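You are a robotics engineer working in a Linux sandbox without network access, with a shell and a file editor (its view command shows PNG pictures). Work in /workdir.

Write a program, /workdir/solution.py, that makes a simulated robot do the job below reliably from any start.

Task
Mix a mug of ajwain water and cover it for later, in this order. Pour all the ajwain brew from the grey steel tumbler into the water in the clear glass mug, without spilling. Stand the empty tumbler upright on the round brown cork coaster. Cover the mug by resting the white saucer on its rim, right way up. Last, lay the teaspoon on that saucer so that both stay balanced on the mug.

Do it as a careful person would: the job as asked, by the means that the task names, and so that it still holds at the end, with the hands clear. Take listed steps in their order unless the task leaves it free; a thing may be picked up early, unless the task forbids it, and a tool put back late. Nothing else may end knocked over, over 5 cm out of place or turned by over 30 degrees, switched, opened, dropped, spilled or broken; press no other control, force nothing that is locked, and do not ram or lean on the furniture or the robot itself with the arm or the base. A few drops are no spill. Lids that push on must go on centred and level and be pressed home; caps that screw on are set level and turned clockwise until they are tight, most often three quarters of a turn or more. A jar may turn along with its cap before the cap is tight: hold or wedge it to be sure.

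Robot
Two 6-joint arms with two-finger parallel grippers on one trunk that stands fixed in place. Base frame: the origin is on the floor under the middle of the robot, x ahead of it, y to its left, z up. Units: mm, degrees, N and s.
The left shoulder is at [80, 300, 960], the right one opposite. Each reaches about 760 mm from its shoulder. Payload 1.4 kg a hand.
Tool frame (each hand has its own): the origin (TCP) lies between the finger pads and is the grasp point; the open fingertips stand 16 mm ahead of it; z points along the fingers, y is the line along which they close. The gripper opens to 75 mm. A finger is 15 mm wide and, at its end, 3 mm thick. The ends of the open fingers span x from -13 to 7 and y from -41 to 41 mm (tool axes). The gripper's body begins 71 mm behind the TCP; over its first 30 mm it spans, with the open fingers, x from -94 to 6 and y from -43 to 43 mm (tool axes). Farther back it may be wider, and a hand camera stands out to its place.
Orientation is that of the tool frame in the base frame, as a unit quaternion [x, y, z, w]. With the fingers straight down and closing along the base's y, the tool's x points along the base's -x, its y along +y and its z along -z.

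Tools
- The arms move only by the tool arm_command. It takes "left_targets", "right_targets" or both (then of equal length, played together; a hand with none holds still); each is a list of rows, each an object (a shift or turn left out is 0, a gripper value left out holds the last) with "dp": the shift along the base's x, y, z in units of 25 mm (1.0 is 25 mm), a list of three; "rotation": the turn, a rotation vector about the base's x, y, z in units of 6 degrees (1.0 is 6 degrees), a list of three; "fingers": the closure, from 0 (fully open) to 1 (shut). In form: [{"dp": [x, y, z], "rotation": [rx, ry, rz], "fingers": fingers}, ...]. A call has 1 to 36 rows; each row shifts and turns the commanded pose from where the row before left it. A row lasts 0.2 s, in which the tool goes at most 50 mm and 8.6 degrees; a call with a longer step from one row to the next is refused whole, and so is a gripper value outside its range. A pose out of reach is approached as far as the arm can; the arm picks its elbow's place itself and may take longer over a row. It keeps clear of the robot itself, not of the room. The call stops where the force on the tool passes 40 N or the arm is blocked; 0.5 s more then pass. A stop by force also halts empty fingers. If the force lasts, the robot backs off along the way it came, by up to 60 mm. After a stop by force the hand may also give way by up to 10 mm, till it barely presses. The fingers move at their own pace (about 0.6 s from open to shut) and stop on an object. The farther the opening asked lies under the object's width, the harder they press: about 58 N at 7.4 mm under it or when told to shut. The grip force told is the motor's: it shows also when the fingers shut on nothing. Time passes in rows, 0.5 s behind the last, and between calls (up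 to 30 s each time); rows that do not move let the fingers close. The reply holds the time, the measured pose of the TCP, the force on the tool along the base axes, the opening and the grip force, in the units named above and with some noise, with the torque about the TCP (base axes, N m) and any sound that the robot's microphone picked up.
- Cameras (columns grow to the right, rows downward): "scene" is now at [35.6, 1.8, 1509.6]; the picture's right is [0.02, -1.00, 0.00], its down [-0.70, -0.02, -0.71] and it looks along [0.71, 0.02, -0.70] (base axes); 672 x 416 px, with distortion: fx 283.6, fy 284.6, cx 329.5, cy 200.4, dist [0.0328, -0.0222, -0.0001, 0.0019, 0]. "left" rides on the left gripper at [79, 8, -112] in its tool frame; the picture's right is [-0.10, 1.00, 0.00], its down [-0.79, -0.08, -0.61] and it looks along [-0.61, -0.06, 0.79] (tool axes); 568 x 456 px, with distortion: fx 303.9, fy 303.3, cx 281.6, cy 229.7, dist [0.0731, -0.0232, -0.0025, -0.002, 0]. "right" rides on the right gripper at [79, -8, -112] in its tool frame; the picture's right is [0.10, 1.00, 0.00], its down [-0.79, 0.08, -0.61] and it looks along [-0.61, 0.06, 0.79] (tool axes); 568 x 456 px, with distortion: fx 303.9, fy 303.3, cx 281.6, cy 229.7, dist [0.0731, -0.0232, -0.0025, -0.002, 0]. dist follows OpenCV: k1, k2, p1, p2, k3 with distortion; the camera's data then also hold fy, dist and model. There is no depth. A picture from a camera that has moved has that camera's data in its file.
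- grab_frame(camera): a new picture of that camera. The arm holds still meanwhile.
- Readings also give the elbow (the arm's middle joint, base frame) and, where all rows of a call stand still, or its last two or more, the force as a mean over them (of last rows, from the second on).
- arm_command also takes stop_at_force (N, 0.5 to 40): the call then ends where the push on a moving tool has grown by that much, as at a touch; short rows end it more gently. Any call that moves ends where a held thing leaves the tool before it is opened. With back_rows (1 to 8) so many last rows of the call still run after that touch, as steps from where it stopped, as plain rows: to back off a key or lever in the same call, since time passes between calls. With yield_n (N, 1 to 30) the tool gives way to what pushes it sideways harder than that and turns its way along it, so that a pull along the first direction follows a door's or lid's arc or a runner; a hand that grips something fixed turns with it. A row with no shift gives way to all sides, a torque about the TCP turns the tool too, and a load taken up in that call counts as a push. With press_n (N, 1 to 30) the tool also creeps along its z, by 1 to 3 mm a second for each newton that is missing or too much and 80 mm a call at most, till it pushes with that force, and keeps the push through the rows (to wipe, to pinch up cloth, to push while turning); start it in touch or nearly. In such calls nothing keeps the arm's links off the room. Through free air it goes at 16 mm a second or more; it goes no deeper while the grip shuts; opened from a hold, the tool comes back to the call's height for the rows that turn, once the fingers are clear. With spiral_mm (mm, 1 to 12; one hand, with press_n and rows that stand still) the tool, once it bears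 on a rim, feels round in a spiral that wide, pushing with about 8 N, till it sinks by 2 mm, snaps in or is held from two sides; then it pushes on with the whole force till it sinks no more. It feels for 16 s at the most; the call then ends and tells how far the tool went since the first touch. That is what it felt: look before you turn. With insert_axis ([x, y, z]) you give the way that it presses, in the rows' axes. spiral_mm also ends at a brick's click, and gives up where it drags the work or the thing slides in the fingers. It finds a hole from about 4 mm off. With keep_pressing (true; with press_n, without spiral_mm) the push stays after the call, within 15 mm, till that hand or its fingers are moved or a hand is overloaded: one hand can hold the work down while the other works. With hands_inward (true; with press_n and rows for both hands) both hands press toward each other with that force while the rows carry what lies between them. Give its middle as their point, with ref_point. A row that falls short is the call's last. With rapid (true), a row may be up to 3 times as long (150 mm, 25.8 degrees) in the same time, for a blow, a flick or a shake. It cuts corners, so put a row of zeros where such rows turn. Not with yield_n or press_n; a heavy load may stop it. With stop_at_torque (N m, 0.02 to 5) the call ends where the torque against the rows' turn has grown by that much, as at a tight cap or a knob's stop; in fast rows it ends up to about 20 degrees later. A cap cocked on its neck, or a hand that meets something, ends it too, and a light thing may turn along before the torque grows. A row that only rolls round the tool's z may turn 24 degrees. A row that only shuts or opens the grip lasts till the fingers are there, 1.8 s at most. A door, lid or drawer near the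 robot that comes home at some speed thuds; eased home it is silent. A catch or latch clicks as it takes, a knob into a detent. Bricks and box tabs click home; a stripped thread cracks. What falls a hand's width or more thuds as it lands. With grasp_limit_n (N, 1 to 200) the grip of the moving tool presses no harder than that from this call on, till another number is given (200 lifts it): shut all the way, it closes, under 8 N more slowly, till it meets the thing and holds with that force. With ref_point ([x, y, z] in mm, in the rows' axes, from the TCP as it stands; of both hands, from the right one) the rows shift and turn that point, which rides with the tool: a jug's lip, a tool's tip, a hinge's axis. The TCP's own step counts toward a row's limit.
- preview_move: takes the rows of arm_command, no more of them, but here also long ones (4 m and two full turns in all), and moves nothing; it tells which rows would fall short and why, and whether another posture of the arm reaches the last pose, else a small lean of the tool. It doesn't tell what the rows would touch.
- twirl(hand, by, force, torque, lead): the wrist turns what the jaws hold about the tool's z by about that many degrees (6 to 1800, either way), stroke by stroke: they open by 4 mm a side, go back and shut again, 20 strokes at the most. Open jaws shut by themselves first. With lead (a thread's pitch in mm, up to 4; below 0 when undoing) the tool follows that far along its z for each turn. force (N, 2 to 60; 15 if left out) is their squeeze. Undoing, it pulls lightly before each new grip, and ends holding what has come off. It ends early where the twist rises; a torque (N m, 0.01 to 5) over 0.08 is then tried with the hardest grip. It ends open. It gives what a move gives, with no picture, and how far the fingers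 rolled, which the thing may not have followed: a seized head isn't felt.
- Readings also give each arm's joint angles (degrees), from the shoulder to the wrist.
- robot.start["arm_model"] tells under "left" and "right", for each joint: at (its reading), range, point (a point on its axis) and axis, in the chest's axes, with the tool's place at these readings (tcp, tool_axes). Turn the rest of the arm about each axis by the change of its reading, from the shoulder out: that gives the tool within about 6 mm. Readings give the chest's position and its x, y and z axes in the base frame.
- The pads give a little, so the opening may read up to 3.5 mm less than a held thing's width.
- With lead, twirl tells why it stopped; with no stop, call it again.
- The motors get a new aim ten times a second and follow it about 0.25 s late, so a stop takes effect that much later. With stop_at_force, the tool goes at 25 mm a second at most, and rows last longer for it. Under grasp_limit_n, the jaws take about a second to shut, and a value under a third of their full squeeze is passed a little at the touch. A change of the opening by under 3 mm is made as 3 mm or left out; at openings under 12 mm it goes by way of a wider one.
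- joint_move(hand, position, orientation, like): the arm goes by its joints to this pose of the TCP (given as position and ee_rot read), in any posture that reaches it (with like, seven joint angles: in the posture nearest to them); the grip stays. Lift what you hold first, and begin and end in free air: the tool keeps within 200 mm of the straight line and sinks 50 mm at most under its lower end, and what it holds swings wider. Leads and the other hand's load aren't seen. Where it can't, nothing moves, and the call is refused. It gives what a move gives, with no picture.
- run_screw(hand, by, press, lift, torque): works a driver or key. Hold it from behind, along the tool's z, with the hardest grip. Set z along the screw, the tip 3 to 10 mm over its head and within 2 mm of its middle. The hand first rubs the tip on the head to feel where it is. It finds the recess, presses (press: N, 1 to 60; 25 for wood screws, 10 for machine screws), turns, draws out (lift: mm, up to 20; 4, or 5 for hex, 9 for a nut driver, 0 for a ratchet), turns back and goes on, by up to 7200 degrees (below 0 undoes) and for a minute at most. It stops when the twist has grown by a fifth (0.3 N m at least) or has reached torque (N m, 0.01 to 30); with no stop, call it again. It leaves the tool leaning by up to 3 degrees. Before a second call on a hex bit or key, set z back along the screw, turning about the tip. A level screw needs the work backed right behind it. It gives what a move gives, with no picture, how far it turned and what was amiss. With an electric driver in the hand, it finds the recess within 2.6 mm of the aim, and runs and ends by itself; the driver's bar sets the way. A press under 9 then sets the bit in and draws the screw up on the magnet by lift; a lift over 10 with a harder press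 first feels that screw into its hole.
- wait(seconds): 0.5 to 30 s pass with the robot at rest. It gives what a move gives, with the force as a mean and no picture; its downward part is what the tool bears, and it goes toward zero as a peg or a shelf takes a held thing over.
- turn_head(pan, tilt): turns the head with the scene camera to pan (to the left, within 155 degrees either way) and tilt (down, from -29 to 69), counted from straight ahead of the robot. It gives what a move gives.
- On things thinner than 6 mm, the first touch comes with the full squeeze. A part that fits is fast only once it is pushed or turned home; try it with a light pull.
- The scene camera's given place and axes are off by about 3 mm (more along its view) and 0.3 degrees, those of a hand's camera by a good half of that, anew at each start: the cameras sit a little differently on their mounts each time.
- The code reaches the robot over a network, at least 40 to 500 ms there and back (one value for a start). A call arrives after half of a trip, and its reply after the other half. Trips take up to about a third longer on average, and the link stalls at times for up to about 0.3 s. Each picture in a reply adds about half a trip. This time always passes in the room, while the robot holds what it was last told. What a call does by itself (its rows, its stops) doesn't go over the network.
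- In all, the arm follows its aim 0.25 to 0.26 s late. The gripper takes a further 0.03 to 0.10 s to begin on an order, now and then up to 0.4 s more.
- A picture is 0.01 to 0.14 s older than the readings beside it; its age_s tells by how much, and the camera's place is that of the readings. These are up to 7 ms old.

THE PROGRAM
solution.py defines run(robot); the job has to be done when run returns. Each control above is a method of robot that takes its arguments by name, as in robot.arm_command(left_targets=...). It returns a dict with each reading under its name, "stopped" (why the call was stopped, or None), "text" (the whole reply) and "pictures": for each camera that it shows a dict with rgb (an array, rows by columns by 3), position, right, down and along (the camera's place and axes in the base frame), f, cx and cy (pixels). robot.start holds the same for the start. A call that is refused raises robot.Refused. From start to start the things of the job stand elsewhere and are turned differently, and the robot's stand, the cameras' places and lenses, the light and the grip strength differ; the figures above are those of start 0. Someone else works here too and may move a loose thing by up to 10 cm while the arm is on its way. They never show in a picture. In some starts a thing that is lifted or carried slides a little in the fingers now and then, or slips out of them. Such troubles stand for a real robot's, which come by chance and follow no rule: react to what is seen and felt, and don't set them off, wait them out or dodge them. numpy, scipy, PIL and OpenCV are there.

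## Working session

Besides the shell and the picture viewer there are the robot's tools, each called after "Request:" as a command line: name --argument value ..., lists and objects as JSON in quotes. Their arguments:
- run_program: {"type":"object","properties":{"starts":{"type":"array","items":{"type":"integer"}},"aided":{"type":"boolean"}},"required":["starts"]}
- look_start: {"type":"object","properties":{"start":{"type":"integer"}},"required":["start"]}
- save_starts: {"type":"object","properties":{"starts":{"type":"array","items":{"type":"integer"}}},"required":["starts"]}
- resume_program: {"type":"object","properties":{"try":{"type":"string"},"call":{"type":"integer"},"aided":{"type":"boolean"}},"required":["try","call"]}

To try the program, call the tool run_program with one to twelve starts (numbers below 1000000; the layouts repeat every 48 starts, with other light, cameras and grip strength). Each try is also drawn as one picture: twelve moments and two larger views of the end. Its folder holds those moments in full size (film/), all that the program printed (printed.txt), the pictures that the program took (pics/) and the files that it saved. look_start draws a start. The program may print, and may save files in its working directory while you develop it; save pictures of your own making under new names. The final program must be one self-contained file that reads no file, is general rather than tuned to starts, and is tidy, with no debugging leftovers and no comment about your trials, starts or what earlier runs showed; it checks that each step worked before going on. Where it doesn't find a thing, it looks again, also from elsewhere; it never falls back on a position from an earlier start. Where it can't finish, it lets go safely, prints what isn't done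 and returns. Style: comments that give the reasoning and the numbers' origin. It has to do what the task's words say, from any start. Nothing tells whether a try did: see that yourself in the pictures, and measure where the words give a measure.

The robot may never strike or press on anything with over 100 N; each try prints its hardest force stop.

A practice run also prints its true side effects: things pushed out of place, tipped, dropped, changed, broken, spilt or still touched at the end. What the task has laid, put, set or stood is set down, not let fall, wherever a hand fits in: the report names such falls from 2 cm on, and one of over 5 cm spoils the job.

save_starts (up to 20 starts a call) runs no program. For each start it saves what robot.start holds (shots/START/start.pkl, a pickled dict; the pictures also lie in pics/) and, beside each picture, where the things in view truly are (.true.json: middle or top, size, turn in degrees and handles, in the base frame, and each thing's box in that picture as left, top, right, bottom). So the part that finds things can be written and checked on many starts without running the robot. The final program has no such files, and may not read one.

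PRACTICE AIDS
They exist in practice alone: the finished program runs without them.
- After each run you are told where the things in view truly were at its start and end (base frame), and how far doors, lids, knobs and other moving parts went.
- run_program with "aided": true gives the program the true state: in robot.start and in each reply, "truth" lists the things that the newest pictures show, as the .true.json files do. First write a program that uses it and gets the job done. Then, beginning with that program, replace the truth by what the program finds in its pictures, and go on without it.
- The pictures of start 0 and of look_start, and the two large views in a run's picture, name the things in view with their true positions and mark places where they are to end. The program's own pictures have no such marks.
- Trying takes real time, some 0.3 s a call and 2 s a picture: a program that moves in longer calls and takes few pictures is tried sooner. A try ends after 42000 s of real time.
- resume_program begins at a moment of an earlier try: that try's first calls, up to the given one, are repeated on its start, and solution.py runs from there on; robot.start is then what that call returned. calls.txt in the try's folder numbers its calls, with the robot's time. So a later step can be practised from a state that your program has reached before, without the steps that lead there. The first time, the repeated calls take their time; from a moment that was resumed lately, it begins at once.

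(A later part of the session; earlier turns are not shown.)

```bash
cd /workdir; cat src/p4.py
```

```text
# ---------------------------------------------------------------- how things are held and moved

WEIGHT = {"tumbler": 1.4, "saucer": 1.7, "teaspoon": 0.2}
EMPTY_TUMBLER = 0.8
SQUEEZE = {"tumbler": 40, "saucer": 50, "teaspoon": 40}
JAWS = {"tumbler": OPEN, "saucer": 22, "teaspoon": 30}       # opening on the way in and out
FORK = 30                                                    # opening for pushing: two tips keep a thing straight
LEAST_WIDTH = {"tumbler": 50, "saucer": 0.15, "teaspoon": 2.8}      # the pads give, so thin things read thinner
LIP_WIDTH = 63.5                                             # from here on the fingers also bear on the tumbler's lip
MOST_WIDTH = {"tumbler": 73.5, "saucer": 10, "teaspoon": 14}
# To where the fingers withdraw, and from where they come in, in the tool frame. As far as the arm's reach
# allows, the hand comes to the teaspoon steeper than it grips, so that its camera looks down on it. Where
# the teaspoon lies across the arm, the wrist may not bend that far: then the hand comes in from the side.
WITHDRAW = {"tumbler": shift(-18, 0, -60), "saucer": shift(0, 0, -45), "teaspoon": shift(-25, 0, -40)}
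APPROACHES = {name: pose[None] for name, pose in WITHDRAW.items()}
APPROACHES["teaspoon"] = (turn("x", np.array([0.0, 0, 0, 18, -18]))
                          @ shift([-30, -20, -5, -20, -20], 0, [-35, -55, -65, -55, -55])
                          @ turn("y", np.array([22.0, 12, 0, 12, 12])))
# How far a thing may shift and swivel in the fingers, along and about the tool's axes.
IN_HAND = {"tumbler": [3, 1, 3, 1.5, 4, 1.5], "saucer": [3, 1.5, 3, 5, 3, 2], "teaspoon": [0] * 6}
RELAY = 50                                                   # the cost of setting a thing down for a new grip
CENTRED = {"tumbler": 70, "saucer": 8, "teaspoon": 110}     # how far each may sit from its base's middle
TRIES, ATTEMPTS = 8, 7


def grips(name):
    """Ways to hold a thing: the tool's poses in the thing's frame, each with how poor it is."""
    if name == "tumbler":
        # From the side, the fingertips past its axis and the fingers' upper edges under its lip. A flatter hand
        # reaches farther, but must grip higher to keep its camera off the worktop, and the lip then keeps it
        # from going in as deep. The fourth grip holds by the lip alone, and is only for when nothing else reaches.
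        # The last is flat and low, to pour far out: it can only be had where the camera hangs over the worktop's edge.
        beyond, height, pitch = np.array([[7.0, 8, 10, 12, 2], [40, 49, 58, 72, 42], [28, 25, 22, 24, 12]])
        return zip(shift(-beyond, 0, height) @ aim(0, pitch), [0, 30, 90, 280, 50])
    if name == "saucer":
        # By the rim, along its slope, the lower fingertip just over the worktop.
        return zip(shift(-73, 0, 20) @ aim(0, 28, np.array([90.0, -90])), [0, 0])
    # By the edges of the handle, from behind or from over the bowl, the fingertips on the worktop. Toward
    # the bowl the handle stands higher, and so lies deeper between the pads.
    x, heading, pitch = grid([-45, -25, -5, 10], [0, 180], [39, 50, 70])
    tips = 16 * np.sin(np.radians(pitch)) + 7 * np.cos(np.radians(pitch))
    return zip(shift(x, 0, tips) @ turn("z", heading) @ shift(-6) @ aim(0, pitch),
               np.interp(x, [-45, -25, -5, 10], [35, 10, 0, 5]) + np.abs(pitch - 50) / 5)


def leaning(name, poses, degrees):
    """Poses in which a thing stands on the edge of its foot, tipped toward its x or back."""
    foot = {"tumbler": 26, "saucer": 40, "teaspoon": 60}[name]
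    return shift(0, 0, foot * np.abs(np.sin(np.radians(degrees)))) @ poses @ turn("y", degrees)


TILTS = np.array([0.0, 13, 25, 35, 45, 53, 60, 68, 75, 83, 90, 98, 106])


def pouring(height):
    """The tumbler's poses over the mug, as it tips toward x about its lip. The lip sinks and comes in
    as the wall below it swings clear; it stays short of the middle, as the stream runs forward."""
    inward = np.interp(TILTS, [0, 25, 45, 53, 75], [-85, -58, -30, -22, -15])
    over = np.interp(TILTS, [45, 60, 75], [20, 8, 0])
    return shift(inward, 0, HEIGHT["mug"] + height + over) @ turn("y", TILTS) @ shift(-37, 0, -HEIGHT["tumbler"])


def wetting(poses, grip):
    """The cost of brew running over the lower finger, if the tumbler pours in these poses. The stream falls
    past the finger's whole thickness, so the lip's low point must lie some 25 mm beyond the finger's edge."""
    lips = inverse(grip) @ turn("z", bearing(-poses[..., 2, :2])) @ shift(37, 0, HEIGHT["tumbler"])
    beyond = (place(lips) - [-6, 0, 16]) @ [-0.82, 0, 0.57]      # the edge's tip and its normal: see blocks
    return np.interp(beyond, [5, 21, 27], [300, 30, 0]) * (lean(poses) > 90)


class Job:
    def __init__(self, robot):
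        self.robot, self.world = robot, World(robot.start)
        self.arms = {hand: Arm(robot, self.world, hand) for hand in SIDES}
        self.weight = dict(WEIGHT)
        self.hidden = set()                          # things that an arm has kept every camera from seeing
        self.misses = collections.Counter()          # how often each hand has failed with each grip
        self.plain_water = {}                        # the water's colour before the pour, to each hand's camera
        self.pours = self.regrips = 0

    # ------------------------------------------------------------ looking

    def picture(self, camera):
        return self.world.develop(camera, self.robot.grab_frame(camera=camera)["pictures"][camera])

    def look(self, camera, sought=(), anywhere=False):
        """Takes a picture and follows every known thing in it; tells which were seen. It searches for the
        sought things, and in the wide view of the head for all that are not where they were."""
        world, picture = self.world, self.picture(camera)
        seen = {name: world.check(picture, name) for name in DRUMS if name in world.anchor}
        for name in DRUMS:
            least = 0.8 if anywhere else 0           # once a thing has been missed, a poor fit proves nothing
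            missed = name in sought and (seen.get(name) or 0) <= least or camera == "scene" and seen.get(name) == 0
            if missed and not world.holder.get(name):
                seen[name] = world.find(picture, name, anywhere)
        return seen

    def park(self, *arms):
        """Takes empty hands out of the way and out of the head's view."""
        for arm in arms or self.arms.values():
            home = shift(220, 480 * SIDES[arm.hand], 1050) @ aim(48 * SIDES[arm.hand], 75)
            if not arm.held and length(place(arm.pose) - place(home)) > 40:
                arm.travel(home)

    def other(self, arm):
        return next(other for other in self.arms.values() if other is not arm)

    def search(self, *names):
        """Finds things anywhere: with the head, turned several ways, and then with the hand cameras."""
        missing = list(names)

        def done(camera, anywhere=True):
            seen = self.look(camera, missing, anywhere)
            missing[:] = [name for name in missing if not seen[name]]
            return not missing

        self.park()
        if done("scene", anywhere=False):
            return
        for pan, tilt in ((0, 48), (22, 44), (-22, 44), (0, 62)):
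            self.robot.turn_head(pan=pan, tilt=tilt)
            if done("scene"):
                break
        self.robot.turn_head(pan=0, tilt=48)
        for arm in self.arms.values():
            for (out, pitch), heading in itertools.product(((300, 75), (420, 65)), (-10, -45, 15)):
                if missing and not arm.held:         # from high enough to pass over whatever is not yet found
                    arm.travel(shift(*arm.chain.base) @ turn("z", heading * SIDES[arm.hand])
                               @ shift(out, 0, 110) @ aim(0, pitch))
                    done(arm.hand)
            self.park(arm)
        if missing:
            raise Trouble("cannot find the " + " and the ".join(missing))

    def in_place(self, name, arm):
        """Looks for a thing that the arm is about to work on. Tells whether it still is where it was."""
        marks = [[x, 0, 0] for x, *_ in DRUMS[name]]     # on its axis, or all along the teaspoon
        before = carry(self.world.pose(name), marks)
        seen = [self.look(camera, [name])[name] for camera in ("scene", arm.hand)]
        if not any(seen):                            # the arm is in the way: the other hand takes a look
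            helper = self.other(arm)
            for pitch in (40, 65):
                if not any(seen) and self.view(helper, name, pitch, distance=220):
                    seen.append(self.look(helper.hand, [name])[name])
            self.park(helper)
        if not any(seen) and name in self.hidden:    # it was there all the same when last hidden like this
            self.hidden.remove(name)
            return True
        if not any(seen):
            self.stand_back(arm)
            self.search(name)
        still = length(carry(self.world.pose(name), marks) - before).max() < (22 if name == "teaspoon" else 8)
        if still and not any(seen):
            self.hidden.add(name)
        return still and any(seen)

    def stand_back(self, arm):
        """Takes a hand up and to its own side, leaning as it does, and if it can still over the worktop."""
        out, up = grid([430, 380, 330, 280], [130, 100, 70])
        poses = shift(*arm.chain.base) @ turn("z", 25 * SIDES[arm.hand]) @ shift(out, 0, up)
        poses = poses @ turn("z", -arm.heading(arm.pose)) @ inverse(at(arm.pose)) @ arm.pose
        index = arm.best(poses[:, None], (430 - out) / 2 + (130 - up) / 3)[1]
        if index is not None:
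            arm.travel(poses[index], 20)

    def view(self, arm, name, pitch, roll=0, distance=130):
        """Points the fingers, and so the hand camera, at a thing from some way off, if there is room."""
        world = self.world
        target = at(world.pose(name)) @ shift(0, 0, HEIGHT[name])
        swing, steeper, less, farther = grid([-45, -30, -15, 0, 15, 30, 45], [-25, -15, -8, 0, 10, 20],
                                             [0, 0.5] if roll else [0], [0, 40, 80, 130, 200, 280])
        poses = target @ aim(arm.heading(target) + swing, pitch + steeper, roll * (1 - less))
        poses = poses @ shift(0, 0, -distance - farther)
        cost = np.abs(swing) / 2 + np.abs(steeper) + 60 * less + farther / 5
        cost[place(poses)[:, 2] < COUNTER + 70] = np.inf
        points, other_arm = carry(world.pose(name), hull(name)[::3]), arm.other_arm()

        def hidden(pose):
            sight = np.linspace(points, place(pose[0] @ world.seat[arm.hand]), 20)[1:]
            blocked = other_arm.query(sight, distance_upper_bound=30)[0] < 20
            for other in set(world.anchor) - {name}:
                blocked |= world.gap(other, sight) < -2
            return 200 * blocked.any(0).mean()

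        index = arm.best(poses[:, None], cost, room=60, extra=hidden, other_arm=other_arm)[1]
        if index is not None:
            arm.travel(poses[index])
        return index is not None

    def calibrate(self, arm):
        """Views of the things in different postures tell an arm's errors. If the first outline locks onto
        something else, the later ones do not fit: the views are then taken again, beginning with the next."""
        world = self.world
        far_first = sorted((name for name in DRUMS if name != "teaspoon" and not world.holder[name]),
                           key=lambda name: -length(place(world.pose(name)) - arm.chain.base))
        views = list(zip(far_first, (35, 45, 45, 60), (0, 70, -70, 0)))
        for first in range(len(views)):
            world.reset(arm.hand, World.ARM_SPREAD, World.ARM_MEAN if first else world.part(arm.hand))
            misfits = 0
            for name, pitch, roll in views[first:] + views[:first]:
                if self.view(arm, name, pitch, roll):
                    seen = self.look(arm.hand)
                    misfits += {seen[other] for other in far_first} - {None} == {0}
                    if not seen[name]:
                        self.look("scene")
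            self.park(arm)
            self.look("scene")
            if misfits < 2:
                return
        raise Trouble(f"the {arm.hand} hand's pictures do not agree with the head's")

    def survey(self):
        """Finds the things, each arm's errors and the worktop's edge."""
        for arm in self.arms.values():               # a hand may begin below the worktop's edge
            if place(arm.pose)[2] < 1000:
                arm.line(shift(0, 0, 1030 - place(arm.pose)[2]) @ arm.pose, 25)
        self.robot.turn_head(pan=0, tilt=48)
        self.search(*DRUMS)
        for arm in self.arms.values():
            self.calibrate(arm)
        self.world.find_edge(self.picture("scene"))

    # ------------------------------------------------------------ goals
    # A set of goals is a function of the arm. It gives many sequences of the thing's poses, the cost of
    # each, and how they are to be tested for room.

    def over_mug(self, arm):
        mug = at(self.world.pose("mug"))
        swing, spin, sense, height, raised, short, veer = grid(
            np.arange(-60, 61, 10), [48, 58, 68, 78, 88], [1, -1], [21, 27], [0, 25], [0, 4, 8, 12], [0, 25])
        toward = swing - sense * spin
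        # Tipping turns a pitched hand's heading; veering against that keeps it pointing away from the shoulder.
        headings = toward[:, None] - (sense * veer)[:, None] * np.sin(np.radians(TILTS))
        # The lip must be low while the brew runs: from 40 mm over the rim it splashes out. Before the brew
        # nears the lip and once it is out, the tumbler may be higher, and at first farther short of the mug.
        heights = height[:, None] + raised[:, None] * np.interp(TILTS, [13, 45, 83, 106], [1, 0, 0, 0.4])
        shorts = short[:, None] * np.interp(TILTS, [25, 53], [3.5, 1])
        poses = mug @ turn("z", arm.heading(mug)) @ shift(-shorts) @ turn("z", headings)
        poses = poses @ pouring(heights) @ turn("z", sense * spin)[:, None]
        poses = np.concatenate([poses[:, :1] @ shift(-80), poses], 1)      # from here its camera sees the mug
        cost = 2.5 * (height - 21) + raised / 4 + np.abs(swing) / 6 + short ** 2 / 4 + veer / 10
        cost += np.interp(spin, [48, 65, 78, 88], [9, 2, 0, 20])    # at 90 the lower finger comes closest to the rim
        cost += 25 * np.maximum(-np.cos(np.radians(toward + arm.heading(mug))), 0)     # tipping toward the robot
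        cost += 12 * (sense == SIDES[arm.hand])      # from its own side the arm hides less
        return poses, cost, dict(room=10, opening=66)

    def on_coaster(self, arm):
        coaster = at(self.world.pose("coaster"))
        # At the very end of the arm's reach, the tumbler is put on the near side of the coaster, or slides
        # down the last bit between the opening fingers: that lets the hand lie flatter.
< truncated lines 253-448 >
...ingertips then come down beyond it and draw it in. It follows straightest if drawn by its neck."""
        world = self.world
        along, side, swing, pitch, pull = grid([-35, -20, -5, 6], [90, -90], np.arange(-45, 46, 15),
                                               [39, 45, 55, 70], [35, 55, 75])
        beyond = (16 + 18 * np.abs(np.sin(np.radians(swing)))) / np.cos(np.radians(swing))    # both tips clear it
        lanes = shift(along) @ turn("z", side + swing)
        tips = aim(0, pitch) @ shift(-7, 0, -16)
        strokes = np.stack([lanes @ shift(out, 0, up) @ tips
                            for out, up in ((beyond, 30), (beyond, 0), (-pull, 0), (-pull, 30))], 1)
        drawn = lanes @ shift(-pull - 8) @ turn("z", -side) @ shift(-along)       # it ends square to the fingers
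        cost = (6 - along) / 2 + np.abs(swing) / 3 + np.abs(pitch - 55) / 3 + np.abs(pull - 55) / 2
        cost += self.brink("teaspoon", world.pose("teaspoon") @ drawn)
        arm, index = self.plan_stroke(world.pose("teaspoon") @ strokes, cost, ["teaspoon"])
        if index is None:
            raise Trouble("neither hand can get at the teaspoon")
        self.park(self.other(arm))
        arm.fingers(FORK)
        arm.travel(world.pose("teaspoon") @ strokes[index, 0], 20)
        if self.in_place("teaspoon", arm):
            above, *rest = world.pose("teaspoon") @ strokes[index]
            arm.settle(above, 3)
            for pose in rest:
                arm.line(pose, 6)
            world.stand("teaspoon", world.pose("teaspoon") @ drawn[index])
            self.search("teaspoon")

    def check_grip(self, arm):
        """Looks how the held thing sits in the fingers now, and at whatever else is in view. Gives 0 if the
        held thing should show, but does not."""
        picture = self.picture(arm.hand)
        share = self.world.fit_in_hand(picture, arm.held, IN_HAND[arm.held])
        for name in DRUMS:
            if name != arm.held:
                self.world.check(picture, name)
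        return share

    def tool_for(self, arm, poses):
        """Where the tool must be for the held thing to have these poses."""
        return poses @ inverse(self.world.grip(arm.held))

    def hover(self, arm, goal):
        """Carries the held thing to the start of a goal, and looks how it has come through."""
        arm.travel(self.tool_for(arm, goal[0]), 20)
        self.check_grip(arm)

    def confirm(self, arm, goals):
        """Plans afresh with all that is known now. Gives the goal if the hand is close to its start."""
        goal = self.plan_held(arm, goals)[2]
        if goal is not None and strides(np.stack([arm.pose, self.tool_for(arm, goal[0])]))[0] < 45:
            arm.line(self.tool_for(arm, goal[0]))
            return goal

    def bring(self, name, goals, base=None, later=None):
        """Carries a thing to the start of one of the goals, which may be at another thing, its base. Gives
        the arm and that goal."""
        for _ in range(TRIES):
            arm, goal = self.fetch(name, goals, later)
            self.hover(arm, goal)
            if (not base or self.in_place(base, arm)) and (goal := self.confirm(arm, goals)) is not None:
                return arm, goal
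        raise Trouble(f"the {name} or its place keeps shifting")

    def put(self, name, goals, base=None):
        arm, goal = self.bring(name, goals, base)
        self.set_down(arm, goal[-1])

    def renew_grip(self, arm):
        """Between flat pads the round tumbler is only safe while the fingertips are past its axis. If it has
        slid farther out than that, it is set down to be taken afresh. Tells whether it was."""
        tool = inverse(self.world.grip("tumbler"))
        past_axis = place(tool @ shift(0, 0, 16))[:2] @ tool[:2, 2] / length(tool[:2, 2])
        if past_axis > 1 or self.regrips >= 3:       # it may be that no deeper grip reaches
            return False
        self.regrips += 1
        self.put("tumbler", self.aside("tumbler"))
        return True

    def let_go(self, arm, name):
        arm.fingers(JAWS[name])
        start = arm.pose
        if name == "tumbler":                        # its lip is wider than the open fingers: out before up
            arm.line(start @ shift(0, 0, -30))
        arm.line(start @ WITHDRAW[name])

    def set_down(self, arm, pose):
        """Lowers the held thing until it rests, lets go and withdraws."""
        name, tool = arm.held, self.tool_for(arm, pose)
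        posture, height = arm.solve(tool)[0], place(tool)[2]
        if name == "teaspoon":                       # a nearly straight arm wavers in height, and could press on it
            height += np.interp(posture[2], [20, 35], [5, 0])
        above = arm.poses(arm.swung(posture, height + 16))
        arm.line(above)
        arm.settle(above, 3.5, leeway=6)
        arm.lower(height + 6)                        # this step takes up the joint's friction, the next is exact
        arm.lower(height - 2)
        if name == "tumbler":
            self.bottom_out(arm, tool)
        self.world.release(name)
        arm.follow(arm.posture, 4)                   # the arm stops bearing the weight
        self.let_go(arm, name)

    def bottom_out(self, arm, tool):
        """Makes sure that the tumbler is down. Let go from higher up, it would hang in the open fingers
        by its lip. If it is not, the hand camera is likely on the worktop: the next try keeps that higher."""
        for _ in range(2):
            if place(arm.pose)[2] > place(tool)[2] + 4:
                arm.lower(place(tool)[2] - 2)
        if place(arm.pose)[2] > place(tool)[2] + 8:
            arm.headroom += 4
            arm.line(shift(0, 0, 25) @ tool)
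            raise Trouble("the tumbler does not come down")

    def clear_hands(self):
        """After a slip or a stop: empty hands open, back out the way they point, and park."""
        for arm in self.arms.values():
            if not arm.held and place(arm.pose)[0] > 280:
                arm.fingers(max(arm.opening, JAWS["teaspoon"]))
                arm.line(shift(0, 0, 15) @ arm.pose @ shift(0, 0, -55))
        self.park()

    def give_up(self):
        """Stands whatever is still held on a free spot of the worktop, and takes the hands away."""
        for arm in self.arms.values():
            if arm.held:
                goal = self.plan_held(arm, self.aside(arm.held))[2]
                if goal is None:
                    raise Trouble(f"no free spot for the {arm.held}, which the {arm.hand} hand still holds")
                self.hover(arm, goal)
                self.set_down(arm, goal[-1])
        self.clear_hands()

    # ------------------------------------------------------------ the steps

    def pour(self):
        """Tips the tumbler out over the mug, following it in the fingers as it goes."""
        world = self.world
        if not world.holder["tumbler"]:
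            self.search("tumbler")
        arm, goal = self.bring("tumbler", self.over_mug, "mug", self.on_coaster)
        if self.renew_grip(arm):
            return self.pour()
        plain_water = self.plain_water.setdefault(arm.hand, world.water_colour(self.picture(arm.hand)))
        mug = place(world.pose("mug"))

        def move(poses, pace):
            arm.follow(arm.solve(self.tool_for(arm, poses))[0], pace)

        try:
            move(goal[:6], 14)                       # to 45 degrees, where nothing runs yet
            self.look(arm.hand, ["mug"])
            if length(place(world.pose("mug")) - mug) > 15:
                raise Trouble("the mug has been moved")
            for stretch in (goal[6:8], goal[8:11], goal[11:], goal[-1:]):
                self.check_grip(arm)
                world.load[arm.hand] = np.interp(lean(stretch[-1]), [60, 95], [self.weight["tumbler"], EMPTY_TUMBLER])
                move(stretch, 5)
            self.robot.wait(seconds=3)               # the last of it drains
            self.weight["tumbler"] = EMPTY_TUMBLER
            self.pours += lean(world.pose("tumbler")) > 97
        finally:
            if arm.held:                             # back the same way, so that drips still land in the mug
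                move(goal[lean(goal) < lean(world.pose("tumbler")) + 1][::-1], 12)
        self.check_grip(arm)
        # The brew tints the water. A tumbler that has been upended over the mug twice is empty anyway.
        tint = length(world.water_colour(self.picture(arm.hand)) - plain_water)
        if self.pours < (2 if tint < 0.025 else 1):
            raise Trouble("the brew has not been seen to go into the mug")

    def rests_on(self, name, base):
        """Looks where a thing is, with the hands out of the way. Tells whether it sits well on its base."""
        world = self.world
        if name == "teaspoon" and length(world.offset(name, base)) < CENTRED[name]:
            self.search(base)
            if world.dark_share(self.picture("scene")) > 0.02:       # it covers a twentieth of the dish
                return True
        self.search(name)
        return length(world.offset(name, base)) < CENTRED[name] and name != "teaspoon"

    def put_on(self, name, goals, base):
        if self.world.holder[name] or not self.rests_on(name, base):
            self.put(name, goals, base)
            if not self.rests_on(name, base):
                raise Trouble(f"the {name} does not sit well on the {base}")

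    def stand_tumbler(self):
        """Stands it on the coaster. While its foot may overhang, it is pushed farther on or else set down anew."""
        world = self.world
        if world.holder["tumbler"]:
            self.renew_grip(self.arms[world.holder["tumbler"]])
        self.put_on("tumbler", self.on_coaster, "coaster")
        # The foot's radius is 24 mm less than the coaster's. Once the mug is covered, it is left alone if it can be.
        for _ in range(3):
            if length(world.offset("tumbler", "coaster")) > (30 if self.covered() else 17):
                if not self.push_tumbler():
                    if self.choose("tumbler", self.holds("tumbler", self.on_coaster))[0] > RELAY:
                        break
                    self.put("tumbler", self.on_coaster, "coaster")
                self.put_on("tumbler", self.on_coaster, "coaster")
        if length(world.offset("tumbler", "coaster")) > 44:
            self.put("tumbler", self.on_coaster, "coaster")
            raise Trouble("the tumbler was half off the coaster")

    def push_tumbler(self):
        """Pushes it toward the coaster's middle. The fingertips need not get round it for that, and so reach
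        some 30 mm farther; a longer stroke than 25 mm could tip it over. Tells whether an arm reached."""
        world = self.world
        offset = world.offset("tumbler", "coaster")
        swing, height, pitch, push = grid(np.arange(-30, 31, 6), [30, 40, 50, 60], np.arange(12, 31, 2),
                                          [10, 15, 20, 25])
        start = at(world.pose("tumbler")) @ turn("z", bearing(-offset))
        tips = turn("z", swing) @ shift(-26.5, 0, height) @ aim(0, pitch) @ shift(0, 0, -16)
        ways = np.stack([start @ shift(-24) @ tips, start @ shift(push) @ tips], 1)
        cost = np.abs(swing) / 3 + height / 3 + 3 * np.abs(min(length(offset), 25) - push)
        arm, index = self.plan_stroke(ways, cost, ["tumbler", "coaster"])
        if index is not None:
            arm.fingers(FORK)
            arm.travel(ways[index, 0], 20)
            arm.settle(ways[index, 0], 3)
            arm.line(ways[index, 1], 4)
            arm.line(ways[index, 0])
            world.stand("tumbler", start @ shift(push[index], 0, COUNTER + SEATS["coaster"][1] - place(start)[2]))
        return index is not None

    def covered(self):
        """Whether the saucer was on the mug when last seen."""
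        return not self.world.holder["saucer"] and length(self.world.offset("saucer", "mug")) < SEATS["mug"][0]

    def cover_mug(self):
        """The saucer will overhang the mug. If the teaspoon would then be hard to get at, it is moved first,
        unless it is the saucer in its present place that blocks it."""
        world = self.world
        if not world.holder["saucer"] and not self.covered():
            free_now = self.can_take("teaspoon")
            now, world.anchor["saucer"] = world.anchor["saucer"], world.pose("mug") @ shift(0, 0, SEATS["mug"][1])
            holds = self.holds("teaspoon", self.on_saucer)
            hard = self.choose("teaspoon", holds)[0] > holds[0][0] + RELAY
            move = world.holder["teaspoon"] or hard and (free_now or not self.can_take("teaspoon"))
            aside = move and self.aside("teaspoon", *holds[0][1:])
            world.anchor["saucer"] = now
            if move:
                self.put("teaspoon", aside)
        self.put_on("saucer", self.on_mug, "mug")

    def lay_teaspoon(self):
        """Lays it on the saucer. Should it have got in under the saucer's rim, the mug is uncovered for it."""
        world = self.world
        if (self.covered() and place(world.pose("teaspoon"))[2] < COUNTER + 5 and not world.holder["teaspoon"]
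                and length(world.offset("teaspoon", "mug")) < 160 and not self.can_take("teaspoon")):
            self.put("saucer", self.aside("saucer"))
        if not self.covered():
            self.cover_mug()
        self.put_on("teaspoon", self.on_saucer, "saucer")

    def insist(self, step):
        """Carries out a step; after trouble it clears the hands and starts that step afresh."""
        for attempt in range(ATTEMPTS):
            try:
                if attempt:
                    self.clear_hands()
                for arm in self.arms.values():       # trouble that keeps coming may stem from misjudged errors
                    if attempt % 3 == 2 and step != self.survey and not arm.held:
                        self.calibrate(arm)
                return step()
            except Trouble as trouble:
                print(f"Trouble: {trouble}.")
        raise Trouble(f"{ATTEMPTS} attempts have failed")


def run(robot):
    job = Job(robot)
    placing = [("stand the tumbler on the coaster", job.stand_tumbler),
               ("cover the mug with the saucer", job.cover_mug),
               ("lay the teaspoon on the saucer", job.lay_teaspoon)]
    whole = [("find the things", job.survey), ("pour the brew into the mug", job.pour), *placing]
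    try:
        for steps in (whole, placing):               # the second round checks that it all still holds
            while steps:
                job.insist(steps[0][1])
                steps.pop(0)
        print("Done.")
    except (Trouble, robot.Refused) as trouble:
        print(f"Cannot go on: {trouble}. Not done or not confirmed: {'; '.join(words for words, _ in steps)}.")
        try:
            job.give_up()
        except (Trouble, robot.Refused) as trouble:
            print(f"The hands are not clear: {trouble}.")
```

```bash
cd /workdir; sed -n 250,450p src/p4.py
```

```text
        coaster = at(self.world.pose("coaster"))
        # At the very end of the arm's reach, the tumbler is put on the near side of the coaster, or slides
        # down the last bit between the opening fingers: that lets the hand lie flatter.
        swing, short, tip, slide = grid(np.arange(-60, 61, 4), np.arange(0, 37, 4), np.arange(-12, 13, 2), [0, 6, 12])
        down = coaster @ turn("z", arm.heading(coaster)) @ shift(-short, 0, 6 + slide) @ turn("z", swing)
        down = leaning("tumbler", down, tip)
        cost = np.abs(swing) / 6 + short * (1 + short / 10) + np.abs(tip) + tip ** 2 / 10 + 3 * slide
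        cost += 20 * np.maximum(short - 42 * np.sin(np.radians(tip)) - 36, 0)      # its weight nears the edge
        way = [shift(0, 0, 28 * share) @ down @ shift(-54 * share) for share in (1, 0.5, 0)]   # also the hand's way out
        return np.stack(way, 1), cost, dict(room=20, opening=OPEN, skip=["coaster"])

    def on_mug(self, arm):
        mug = at(self.world.pose("mug"))
        swing = np.arange(-90.0, 91, 5)
        down = mug @ turn("z", arm.heading(mug) + swing) @ shift(0, 0, SEATS["mug"][1])
        way = np.stack([down @ shift(-10, 0, 25), down], 1)
        return way, np.abs(swing) / 6, dict(room=6, opening=10, skip=["mug", "teaspoon"])

    def on_saucer(self, arm):
        if not self.covered():
            raise Trouble("the saucer is no longer on the mug")
        saucer = at(self.world.pose("saucer"))
        yaw, short, along, tip = grid(np.arange(0, 360, 10), [0, 8, 16], [0, -10, -20, -32, -44],
                                      [-12, -8, -4, 0, 4, 8, 14])
        heading = turn("z", arm.heading(saucer))
        down = heading @ shift(-short) @ turn("z", yaw) @ shift(along) @ turn("y", tip)
        # Down until handle or bowl meets the dish. The other end then has a little way to fall.
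        x = np.arange(-72, 70, 4)
        underside = carry(down, place(shift(x, 0, np.interp(x, [-72, -45, 5, 48, 70], [1, 3, 11, 0, 6]))))
        over = underside[..., 2] - np.interp(length(underside[..., :2]), *DISH)
        fall = over[:, x > 25].min(1) - over.min(1) + (over[:, x < 0].min(1) - over.min(1)) / 2
        cost = short / 2 + np.abs(along + 10) / 3 + (length(place(down)) / 4) ** 2 + 1.5 * fall
        down = saucer @ shift(0, 0, 4.5 - over.min(1)) @ down       # just short of it: a push would tip the saucer
        start = saucer @ heading @ shift(-15, 0, 22) @ inverse(saucer @ heading) @ down
        return np.stack([start, down], 1), cost, dict(room=10, opening=20, skip=["saucer", "mug"])

    def brink(self, name, poses):
        """The cost of leaving a thing in poses near the worktop's edge, which is known to about 10 mm."""
        inside = carry(poses, hull(name))[..., 0].min(-1) - self.world.edge
        return np.where(inside > 10, np.maximum(40 - inside, 0), np.inf)

    def aside(self, name, taker=None, grip=None):
        """Goals on the worktop between the arms, from where the taker can pick the thing with that grip."""
        x, y, yaw, tip = grid(np.arange(self.world.edge + 50, 600, 30), np.arange(-210, 211, 30),
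                              np.arange(0, 360, 15), [0, 6, 12, 18, 23])
        down = shift(x, y, COUNTER) @ turn("z", yaw)
        cost = np.abs(x - 500) / 10 + np.abs(y) / 15 + 4 * tip + self.brink(name, down)
        if taker:
            alike = 5 if name == "teaspoon" else 120     # a round thing is the same whichever way it is turned
            picks = [self.plan_pick(taker, name, grip, pose)[0] for pose in down[::alike]]
            cost += np.repeat(np.minimum(picks, 1000), alike)        # where it can't, a later move may still help
        down = leaning(name, down, tip)
        return lambda arm: (np.stack([shift(0, 0, 25) @ down, down], 1), cost, dict(room=40, opening=JAWS[name]))

    # ------------------------------------------------------------ planning

    def plan_pick(self, arm, name, grip, pose):
        """The cost of taking a thing from a pose with this grip, and the tool's best way in."""
        if name == "teaspoon":                       # only right along it: taken askew, it tips onto its edge
            tools, cost = (at(pose) @ turn("z", bearing(pose[:3, 0])) @ grip)[None], np.zeros(1)
        else:
            swing = np.arange(-90.0, 91, 5)
            tools, cost = pose @ turn("z", arm.heading(pose) - bearing(pose[:3, 0]) + swing) @ grip, np.abs(swing) / 6
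        ways = np.vstack([np.stack([tools @ approach, tools], 1) for approach in APPROACHES[name]])
        cost = np.concatenate([cost + 12 * min(rank, 2) for rank in range(len(APPROACHES[name]))])
        cost, index = arm.best(ways, cost, opening=JAWS[name], skip=[name])
        return cost, None if index is None else ways[index]

    def can_take(self, name):
        """Whether either hand can grip a thing where it lies."""
        return any(self.plan_pick(arm, name, grip, self.world.pose(name))[1] is not None
                   for arm in self.arms.values() for grip, _ in grips(name))

    def plan_goal(self, arm, name, grip, goals):
        """The cost of the best of the goals with this grip, and that goal."""
        poses, costs, how = goals(arm)
        if name == "tumbler":
            costs = costs + wetting(poses[:, -1], grip)
        if arm.held == name:                         # of goals that are alike, it keeps to the one at hand
            away = step_of(inverse(arm.pose) @ poses[:, 0] @ grip)
            costs = costs - np.maximum(60 - length(away[:, :3]) - 4 * length(away[:, 3:]), 0) / 4
        cost, index = arm.best(poses @ grip, costs, grip=(name, inverse(grip)), **how)
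        return cost, None if index is None else poses[index]

    def plan_held(self, arm, goals):
        cost, goal = self.plan_goal(arm, arm.held, inverse(self.world.grip(arm.held)), goals)
        return cost, arm, goal

    def plan_stroke(self, ways, cost, touched):
        """The arm that is best for one of these strokes of the empty fingertips, and that stroke's index."""
        (cost, index), arm = min(((arm.best(ways, cost, room=15, opening=FORK, skip=touched), arm)
                                  for arm in self.arms.values()), key=lambda option: option[0][0])
        return arm, index if cost < 200 else None

    def holds(self, name, goals):
        """Each arm and grip with the cost of taking the thing to the goals with it, the best first."""
        options = [(poor + self.plan_goal(arm, name, grip, goals)[0], arm, grip)
                   for arm in self.arms.values() for grip, poor in grips(name)]
        return sorted(options, key=lambda option: option[0])

    def choose(self, name, holds, later=None):
        """The best of these holds when the cost of getting it, and of a later goal, is counted in."""
        best = np.inf, None, None
        for cost, arm, grip in holds:
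            if cost < best[0]:
                cost += self.plan_pick(arm, name, grip, self.world.pose(name))[0]
                cost += 20 * self.misses[arm.hand, grip.tobytes()]
                if later:
                    cost += min(self.plan_goal(arm, name, grip, later)[0], RELAY)
                if cost < best[0]:
                    best = cost, arm, grip
        return best

    def fetch(self, name, goals, later=None):
        """Gets a thing into a hand that can take it to the goals, if need be by setting it down for a
        new grip. Gives that arm and the best goal."""
        for _ in range(TRIES):
            holder = self.arms.get(self.world.holder[name])
            if holder:
                cost, arm, way = self.plan_held(holder, goals)
                print("fetch", name, cost, 0, False)  # DEV
                if cost < RELAY:
                    return arm, way
            elif name == "teaspoon" and not self.can_take(name):
                self.rake()
                continue
            holds = self.holds(name, goals)
            ideal = holds[0][0]
            if not holder:
                cost, arm, way = self.choose(name, holds, later)
            relayed = False
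            if ideal + RELAY * (2 if later and not holder else 1) < cost:
                aside = self.aside(name, *holds[0][1:])
                relay = self.plan_held(holder, aside) if holder else self.choose(name, self.holds(name, aside))
                relayed = relay[0] + ideal + RELAY < cost
                if relayed:
                    cost, arm, way = relay
            print("fetch", name, cost, ideal, relayed)  # DEV
            if not np.isfinite(cost):
                raise Trouble(f"neither arm can take the {name} to its place")
            if not holder:
                self.pick(arm, name, way)
            elif not relayed:
                return arm, way
            else:
                self.hover(arm, way)
                if (way := self.confirm(arm, aside)) is not None:
                    self.set_down(arm, way[-1])
        raise Trouble(f"could not get hold of the {name}")

    # ------------------------------------------------------------ handling

    def pick(self, arm, name, grip):
        """Takes a thing. Gives up, with the hand clear, if it has been moved or the grip fails."""
        world = self.world
        self.park(self.other(arm))
        arm.fingers(JAWS[name])
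        self.view(arm, name, 60 if name == "teaspoon" else 45, -0.6 * bearing(grip[2, :2] * [-1, 1]))
        if not self.in_place(name, arm):
            return
        way = self.plan_pick(arm, name, grip, world.pose(name))[1]
        if way is None:
            return
        relative = inverse(world.pose(name)) @ way
        arm.travel(way[0])
        if not self.in_place(name, arm):
            return
        approach, tool = world.pose(name) @ relative
        arm.settle(approach, 4)
        arm.line(tool)
        arm.settle(tool, 2)
        if name == "teaspoon":                       # makes sure that the fingertips are down on the worktop
            arm.line(shift(0, 0, -3) @ tool)
        arm.fingers(0, grasp_limit_n=SQUEEZE[name])
        if name == "tumbler" and lean(tool) > 108:   # a flat hand does not get to its lip
            self.deepen(arm, tool)
        if not LEAST_WIDTH[name] < arm.opening < MOST_WIDTH[name]:
            self.misses[arm.hand, grip.tobytes()] += 1
            return self.let_go(arm, name)
        spot = arm.pose @ inverse(grip)
        world.put(name, spot, IN_HAND[name], arm.hand)
        world.load[arm.hand] = self.weight[name]
        arm.line(shift(0, 0, 30) @ arm.pose)
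        if self.check_grip(arm) == 0 and not self.misses[arm.hand, grip.tobytes()]:
            self.misses[arm.hand, grip.tobytes()] += 1       # it does not sit in the fingers as meant
            self.set_down(arm, spot)

    def deepen(self, arm, tool):
        """Takes the tumbler a little deeper until the fingers bear on its lip too: from a shallower grip it
        creeps out. Empty, it needs less of that."""
        for depth in (3, 6, 9):
            if LEAST_WIDTH["tumbler"] < arm.opening < LIP_WIDTH - (2 if self.pours else 0):
                arm.fingers(OPEN)
                arm.settle(shift(*depth * tool[:2, 2]) @ tool, 2)
                arm.fingers(0)

    def rake(self):
        """A teaspoon that lies crosswise cannot be gripped far out or close before something tall. The
        fingertips then come down beyond it and draw it in. It follows straightest if drawn by its neck."""
        world = self.world
        along, side, swing, pitch, pull = grid([-35, -20, -5, 6], [90, -90], np.arange(-45, 46, 15),
```

```bash
cd /workdir; sed -n 1,260p src/p2.py
```

```text
# ---------------------------------------------------------------- what things look like

# Each thing's frame stands on its foot; the teaspoon's x runs from handle to bowl. For keeping clear
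# and for what hides what, a thing is a few upright drums: (place along x, radius, bottom, top).
DRUMS = {
    "saucer": [(0, 75, 13, 20), (0, 50, 0, 13)],
    "coaster": [(0, 50, 0, 6)],
    "tumbler": [(0, 38, 40, 93), (0, 30, 0, 40)],
    "mug": [(0, 39, 0, 90)],
    "teaspoon": [(x, 12, 0, 14) for x in range(-66, 20, 17)] + [(42, 17, 0, 15), (58, 17, 0, 15)],
}
HEIGHT = {name: drums[0][3] for name, drums in DRUMS.items()}
DISH = [30, 75, 76], [5, 19, -50]                     # radii and heights of the saucer's upper side
SEATS = {"coaster": (45, 6), "mug": (35, 89), "saucer": (75, 10)}     # radius and level of what each can bear


def hull(name):
    """Points that enclose a thing."""
    return np.vstack([arc(radius, z, count=16) + [x, 0, 0] for x, radius, bottom, top in DRUMS[name]
                      for z in np.linspace(bottom, top, 2 + top // 40)])


def walls(radius, low, high, count, x=0.0):
    return np.array([[x, side * radius, z] for side in (1, -1) for z in np.linspace(low, high, count)])


def spoon_bowl(half_length, half_width):
    return arc(1, 8, count=12) * [half_length, half_width, 1] + [50, 0, 0]


def spoon_handle(beside):
    """Both edges of the handle, which narrows and arches up toward the bowl, or lines beside them."""
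    x = np.linspace(-68, 18, 12)
    y, z = np.interp(x, [-68, 5], [4.4, 2]) + beside, np.interp(x, [-68, -45, 5], [3, 5, 13])
    return np.vstack([np.column_stack([x, side * y, z]) for side in (1, -1)])


# What tells each thing from the dark worktop: (weight, channel, full contrast, points, points, ...).
# The first points must outshine the others, one by one. For round things x points away from the eye.
PROBES = {
    "saucer": [(0.6, GREY, 1.0, arc(69, 18, count=20), arc(82, 19, count=20)),
               (0.4, GREY, 1.0, arc(30, 6, count=10), arc(88, 19, count=10))],
    "coaster": [(0.5, WARMTH, 0.35, arc(44, 6, count=20), arc(57, 4, count=20)),
                (0.3, GREY, 0.8, arc(44, 6, count=20), arc(57, 4, count=20)),
                (0.2, WARMTH, 0.35, arc(20, 6, count=8), arc(62, 4, count=8))],
    # The steel wall mirrors the worktop, but the flared lip shines: broad beyond, as a thin line in front.
    "tumbler": [(0.3, SHINE, 0.7, arc(35.5, 91, -90, 90, 12), arc(25, 91, -90, 90, 12)),
                (0.2, SHINE, 0.5, arc(35.5, 91, -90, 90, 12), arc(46, 91, -90, 90, 12)),
                (0.5, SHINE, 0.5, *[arc(radius, 93, 90, 270, 12) for radius in (36, 27, 45)])],
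    # Glass and water are a shade lighter than the worktop, most of all at the thick foot.
    "mug": [(0.4, GREY, 0.5, arc(34, 4, 100, 260, 12), arc(45, 0, 100, 260, 12)),
            (0.3, GREY, 0.4, walls(35, 12, 75, 5), walls(45, 12, 75, 5)),
            (0.2, GREY, 0.4, arc(18, 25, count=10), arc(70, 25, count=10)),
            (0.1, GREY, 0.15, arc(37, 90, -80, 80, 10), arc(47, 90, -80, 80, 10))],
    # The bowl always mirrors something bright; the handle may be light or dark, but has edges.
    "teaspoon": [(0.4, GREY, 0.7, spoon_bowl(11, 7), spoon_bowl(34, 24), spoon_bowl(-34, -24)),
                 (0.15, EDGINESS, 0.08, spoon_bowl(20, 13), spoon_bowl(36, 28), spoon_bowl(-36, -28)),
                 (0.45, EDGINESS, 0.05, spoon_handle(0), spoon_handle(11), spoon_handle(11) * [1, -1, 1])],
    "handle": [(1.0, EDGINESS, 0.05, spoon_handle(0), spoon_handle(11), spoon_handle(11) * [1, -1, 1])],
    "bright spot": [(1.0, GREY, 0.8, arc(7, 8, count=12), arc(30, 5, count=12), arc(-30, 5, count=12))],
}
# The least score of a thing in plain view. Other things in a kitchen stay below it or fail the outline.
LEAST_SCORE = {"saucer": 0.7, "coaster": 0.5, "tumbler": 0.45, "mug": 0.62, "teaspoon": 0.62}


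def looks(name, eye):
    """How a thing's edges show from a place in its frame: from low down, they do not stand against the worktop."""
    low = name != "saucer" and eye[2] - HEIGHT[name] < 0.25 * length(eye[:2])
    return name + " side" * int(low)


def outline(kind, eye):
    """The edges of a round thing that show from a place in its frame: points, outward, along."""
    def ring(radius, height, start=-180, end=180, count=72):
        return (arc(radius, height, start, end, count), arc(1, 0, start, end, count),
                arc(1, 0, start + 90, end + 90, count))

    def sides(low_radius, high_radius):
        """Where the sight lines graze the wall."""
        radius = np.tile(np.linspace(low_radius, high_radius, 16), 2)
        grazed = np.arcsin(radius / max(length(eye[:2]), 45))
        points = walls(1, 6, 82, 16)
        points[:, 0], points[:, 1] = -radius * np.sin(grazed), points[:, 1] * radius * np.cos(grazed)
        return points, walls(1, 0, 0, 16), walls(0, 1, 1, 16)

    def rim(radius, height, near):
        """The near or the far part of a ring."""
        return ring(radius, height, 100, 260, 20) if near else ring(radius, height, -80, 80, 20)

    if kind == "saucer":
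        edges = [ring(74.9, 18.8)]
    elif kind == "coaster":
        edges = [ring(49.7, 5.7, -90, 90, 36), ring(49.7, 1.0, 90, 270, 36)]
    elif kind == "coaster side":
        edges = [ring(49.7, 5.7)]
    elif kind == "tumbler":
        edges = [ring(38.0, 93.0)]
    elif kind == "tumbler side":
        edges = [rim(26.5, 0.2, eye[2] > 0), rim(37.5, 93.3, eye[2] < 93), sides(28.2, 33.1)]
    else:
        edges = [ring(38.0, 1.5, 105, 255, 30), rim(38.8, 89.5, eye[2] < 90), sides(38.5, 38.5)]
    return [carry(turn("z", bearing(-eye)), np.vstack(part)) for part in zip(*edges)]


def blocks(opening, side):
    """The hand as six-sided blocks in the tool frame, each given by its corners."""
    def block(*faces):
        return [[x, y, z] for xs, ys, z in faces for x in xs for y in ys]

    parts = [block(((-94, 6), (-50, 50), -62), ((-94, 6), (-50, 50), -101)),                     # body
             block(((-80, -8), (-36, 36), -101), ((-80, -8), (-36, 36), -200)),                  # wrist
             block(*[((0, x), (8 * side - 13, 8 * side + 13), z) for x, z in ((92, -106), (108, -134))])]   # camera
    for sign in (1, -1):                             # a finger is a wedge that flares at its root
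        tip, waist, root = [((x, 7), sign * (opening / 2 + np.array([0, thick])), z)
                            for x, thick, z in ((-6, 3, 16), (-50, 19, -48), (-94, 25, -70))]
        parts += [block(tip, waist), block(waist, root)]
    return np.array(parts, float)


# ---------------------------------------------------------------- where everything is

class World:
    """One Kalman filter over all that is unknown: the errors of both arms and of the scene camera,
    and the pose of each thing. Every picture refines them together, by the outlines that it shows."""

    ARM_MEAN = [0] * 6 + [0.04, 0.15, 0.15, 0.8] + [0, 0, 0, 0, -0.5] + [0] * 6
    # Joint zeros, sag rates, mount shift and tilt (see Chain), then the hand camera's seat.
    ARM_SPREAD = [1, 1.2, 1.8, 3, 2, 3, 0.02, 0.07, 0.15, 0.25, 14, 7, 7, 0.6, 0.6] + [1.7] * 3 + [0.18] * 3
    SCENE_SPREAD = [3, 3, 5, 0.3, 0.3, 0.3]
    PLAY = [0.5] * 3 + [0.12] * 3                    # what the arm model leaves unexplained in one picture

    def __init__(self, start):
        names = ["scene", "play", *DRUMS]
        self.slots = {"left": np.arange(21), "right": np.arange(21, 42), "blur": np.array([42])}
        self.slots.update({name: 43 + 6 * k + np.arange(6) for k, name in enumerate(names)})
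        size = 43 + 6 * len(names)
        self.state, self.cov = np.zeros(size), np.zeros((size, size))
        self.reset("scene", self.SCENE_SPREAD)
        self.chain, self.posture, self.joints, self.opening, self.load, self.seat = {}, {}, {}, {}, {}, {}
        for hand in SIDES:
            self.reset(hand, self.ARM_SPREAD, self.ARM_MEAN)
            self.chain[hand] = Chain(start["arm_model"][hand], np.array(start["chest position"]))
            self.seat[hand] = inverse(read_pose(start, hand)) @ Picture(hand, start["pictures"][hand]).pose
            self.load[hand] = 0.0
        self.last_opening = OPEN                     # when a held thing was last looked at
        self.edge = 300.0                            # the x at which the worktop begins; at first the least
        self.anchor, self.holder = {}, {}            # a known thing's pose, in the room or in its holder
        self.read(start)

    def read(self, reply):
        for hand in SIDES:
            if hand + "_position" in reply:
                self.posture[hand] = self.chain[hand].solve(read_pose(reply, hand))[0]
                self.joints[hand], self.opening[hand] = reply[hand + "_joint angles"], reply[hand + "_grip_width"]

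    def reset(self, key, spread, mean=0.0):
        slots = self.slots[key]
        self.state[slots] = mean
        self.cov[slots] = self.cov[:, slots] = 0
        self.cov[slots, slots] = np.square(spread)

    def put(self, name, pose, spread, holder=None):
        """Takes a thing to be at this pose in the room; from now on it rides with its holder. The
        spread is along and about the holder's axes, or else its own."""
        self.anchor[name] = inverse(self.tool(holder)) @ pose if holder else pose
        self.holder[name] = holder
        if holder:
            self.last_opening = self.opening[holder]
        self.reset(name, spread)

    def part(self, key, state=None):
        return (self.state if state is None else state)[..., self.slots[key]]

    def tool(self, hand, state=None):
        return self.chain[hand].true_pose(self.posture[hand], self.part(hand, state), self.load[hand])

    def grip(self, name, state=None):
        """A held thing's pose in the tool frame."""
        return nudge(self.part(name, state)) @ self.anchor[name]

    def pose(self, name, state=None):
        if self.holder[name]:
            return self.tool(self.holder[name], state) @ self.grip(name, state)
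        return self.anchor[name] @ nudge(self.part(name, state))

    def offset(self, name, base):
        """How far one thing stands beside another, along x and y."""
        return (place(self.pose(name)) - place(self.pose(base)))[:2]

    def release(self, name):
        """Takes a thing that has left the hand to rest on whatever is right under it."""
        pose = self.pose(name)
        levels = [place(self.pose(base))[2] + height for base, (radius, height) in SEATS.items()
                  if base != name and length(self.offset(name, base)) < radius]
        self.load[self.holder[name]] = 0.0
        self.stand(name, shift(*place(pose)[:2], max([COUNTER, *levels])) @ turn("z", bearing(pose[:3, 0])))

    def stand(self, name, pose):
        """Takes a thing to rest at about this pose. Unless it leans or is up on the mug, it is quite level."""
        if name != "teaspoon":                       # a round thing always counts as facing ahead
            pose = pose @ turn("z", -bearing(pose[:3, 0]))
        level = place(pose)[2] < COUNTER + 20 and lean(pose) < 5
        self.put(name, pose, [5, 5, 0.3, 0.1, 0.1, 0] if level else [5, 5, 1, 3, 3, 0])

    def eye(self, picture, state=None):
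        if picture.camera == "scene":
            return picture.pose @ nudge(self.part("scene", state))
        seat = self.seat[picture.camera] @ nudge(self.part(picture.camera, state)[..., 15:])
        return self.tool(picture.camera, state) @ seat @ nudge(self.part("play", state))

    def body(self, hand, posture, opening):
        """Corners of the blocks of a hand and its arm, for one posture or a stack of them."""
        chain, error = self.chain[hand], self.part(hand)
        frames = chain.frames(posture + chain.bend(posture, error, self.load[hand]))
        links = [[[x, y, z] for x in (0, span) for y in (-33, 33) for z in (-33, 33)] for span in chain.links[1:]]
        parts = [(frames[6], block) for block in blocks(opening, SIDES[hand])] + list(zip(frames[1:4], links))
        return np.stack([carry(chain.footing(error) @ frame, block) for frame, block in parts], -3)

    def gap(self, name, points, drums=None):
        """How far points are from a thing."""
        local = carry(inverse(self.pose(name)), points)
        gaps = []
        for x, radius, bottom, top in drums or DRUMS[name]:
            out = np.hypot(local[..., 0] - x, local[..., 1]) - radius
            up = np.maximum(local[..., 2] - top, bottom - local[..., 2])
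            gaps.append(np.hypot(np.maximum(out, 0), np.maximum(up, 0)) + np.minimum(np.maximum(out, up), 0))
        return np.min(gaps, 0)

    # ------------------------------------------------------------ pictures

    def develop(self, camera, data):
        """A picture, with the part of it marked that the arms leave free."""
        picture = Picture(camera, data)
        self.reset("play", self.PLAY)
        picture.free = np.ones(picture.rgb.shape[:2], np.uint8)
        to_camera = inverse(self.eye(picture))
        for hand in SIDES:
            for corners in carry(to_camera, self.body(hand, self.posture[hand], self.opening[hand])):
                if corners[:, 2].min() > 5:
                    cv2.fillConvexPoly(picture.free, cv2.convexHull(picture.pixels(corners).astype(np.int32)), 0)
        doubt = 13 if camera == "scene" else 3       # a hand's own fingers show just where they are expected
        picture.free = cv2.erode(picture.free, np.ones((doubt, doubt))).astype(np.float32)
        return picture

    def visible(self, picture, name, points):
        """Which points in the room show in the picture, unhidden by arms and other things."""
        eye = self.eye(picture)
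        pixels = picture.pixels(carry(inverse(eye), points))
        shows = picture.inside(pixels, 6) & (sample(picture.free, pixels) > 0.5)
        sight = place(eye) - points
        reach = np.minimum(np.arange(8, 300, 8)[:, None], length(sight)) / length(sight)
        for other in self.anchor:
            if other not in (name, "teaspoon"):      # that is too thin to hide anything
                shows &= self.gap(other, points + reach[..., None] * sight).min(0) > 0
        return shows

    def project(self, picture, name, kind, state):
        """A thing's outline in the picture: pixels, outward normals, and how the pixels move with the state."""
```

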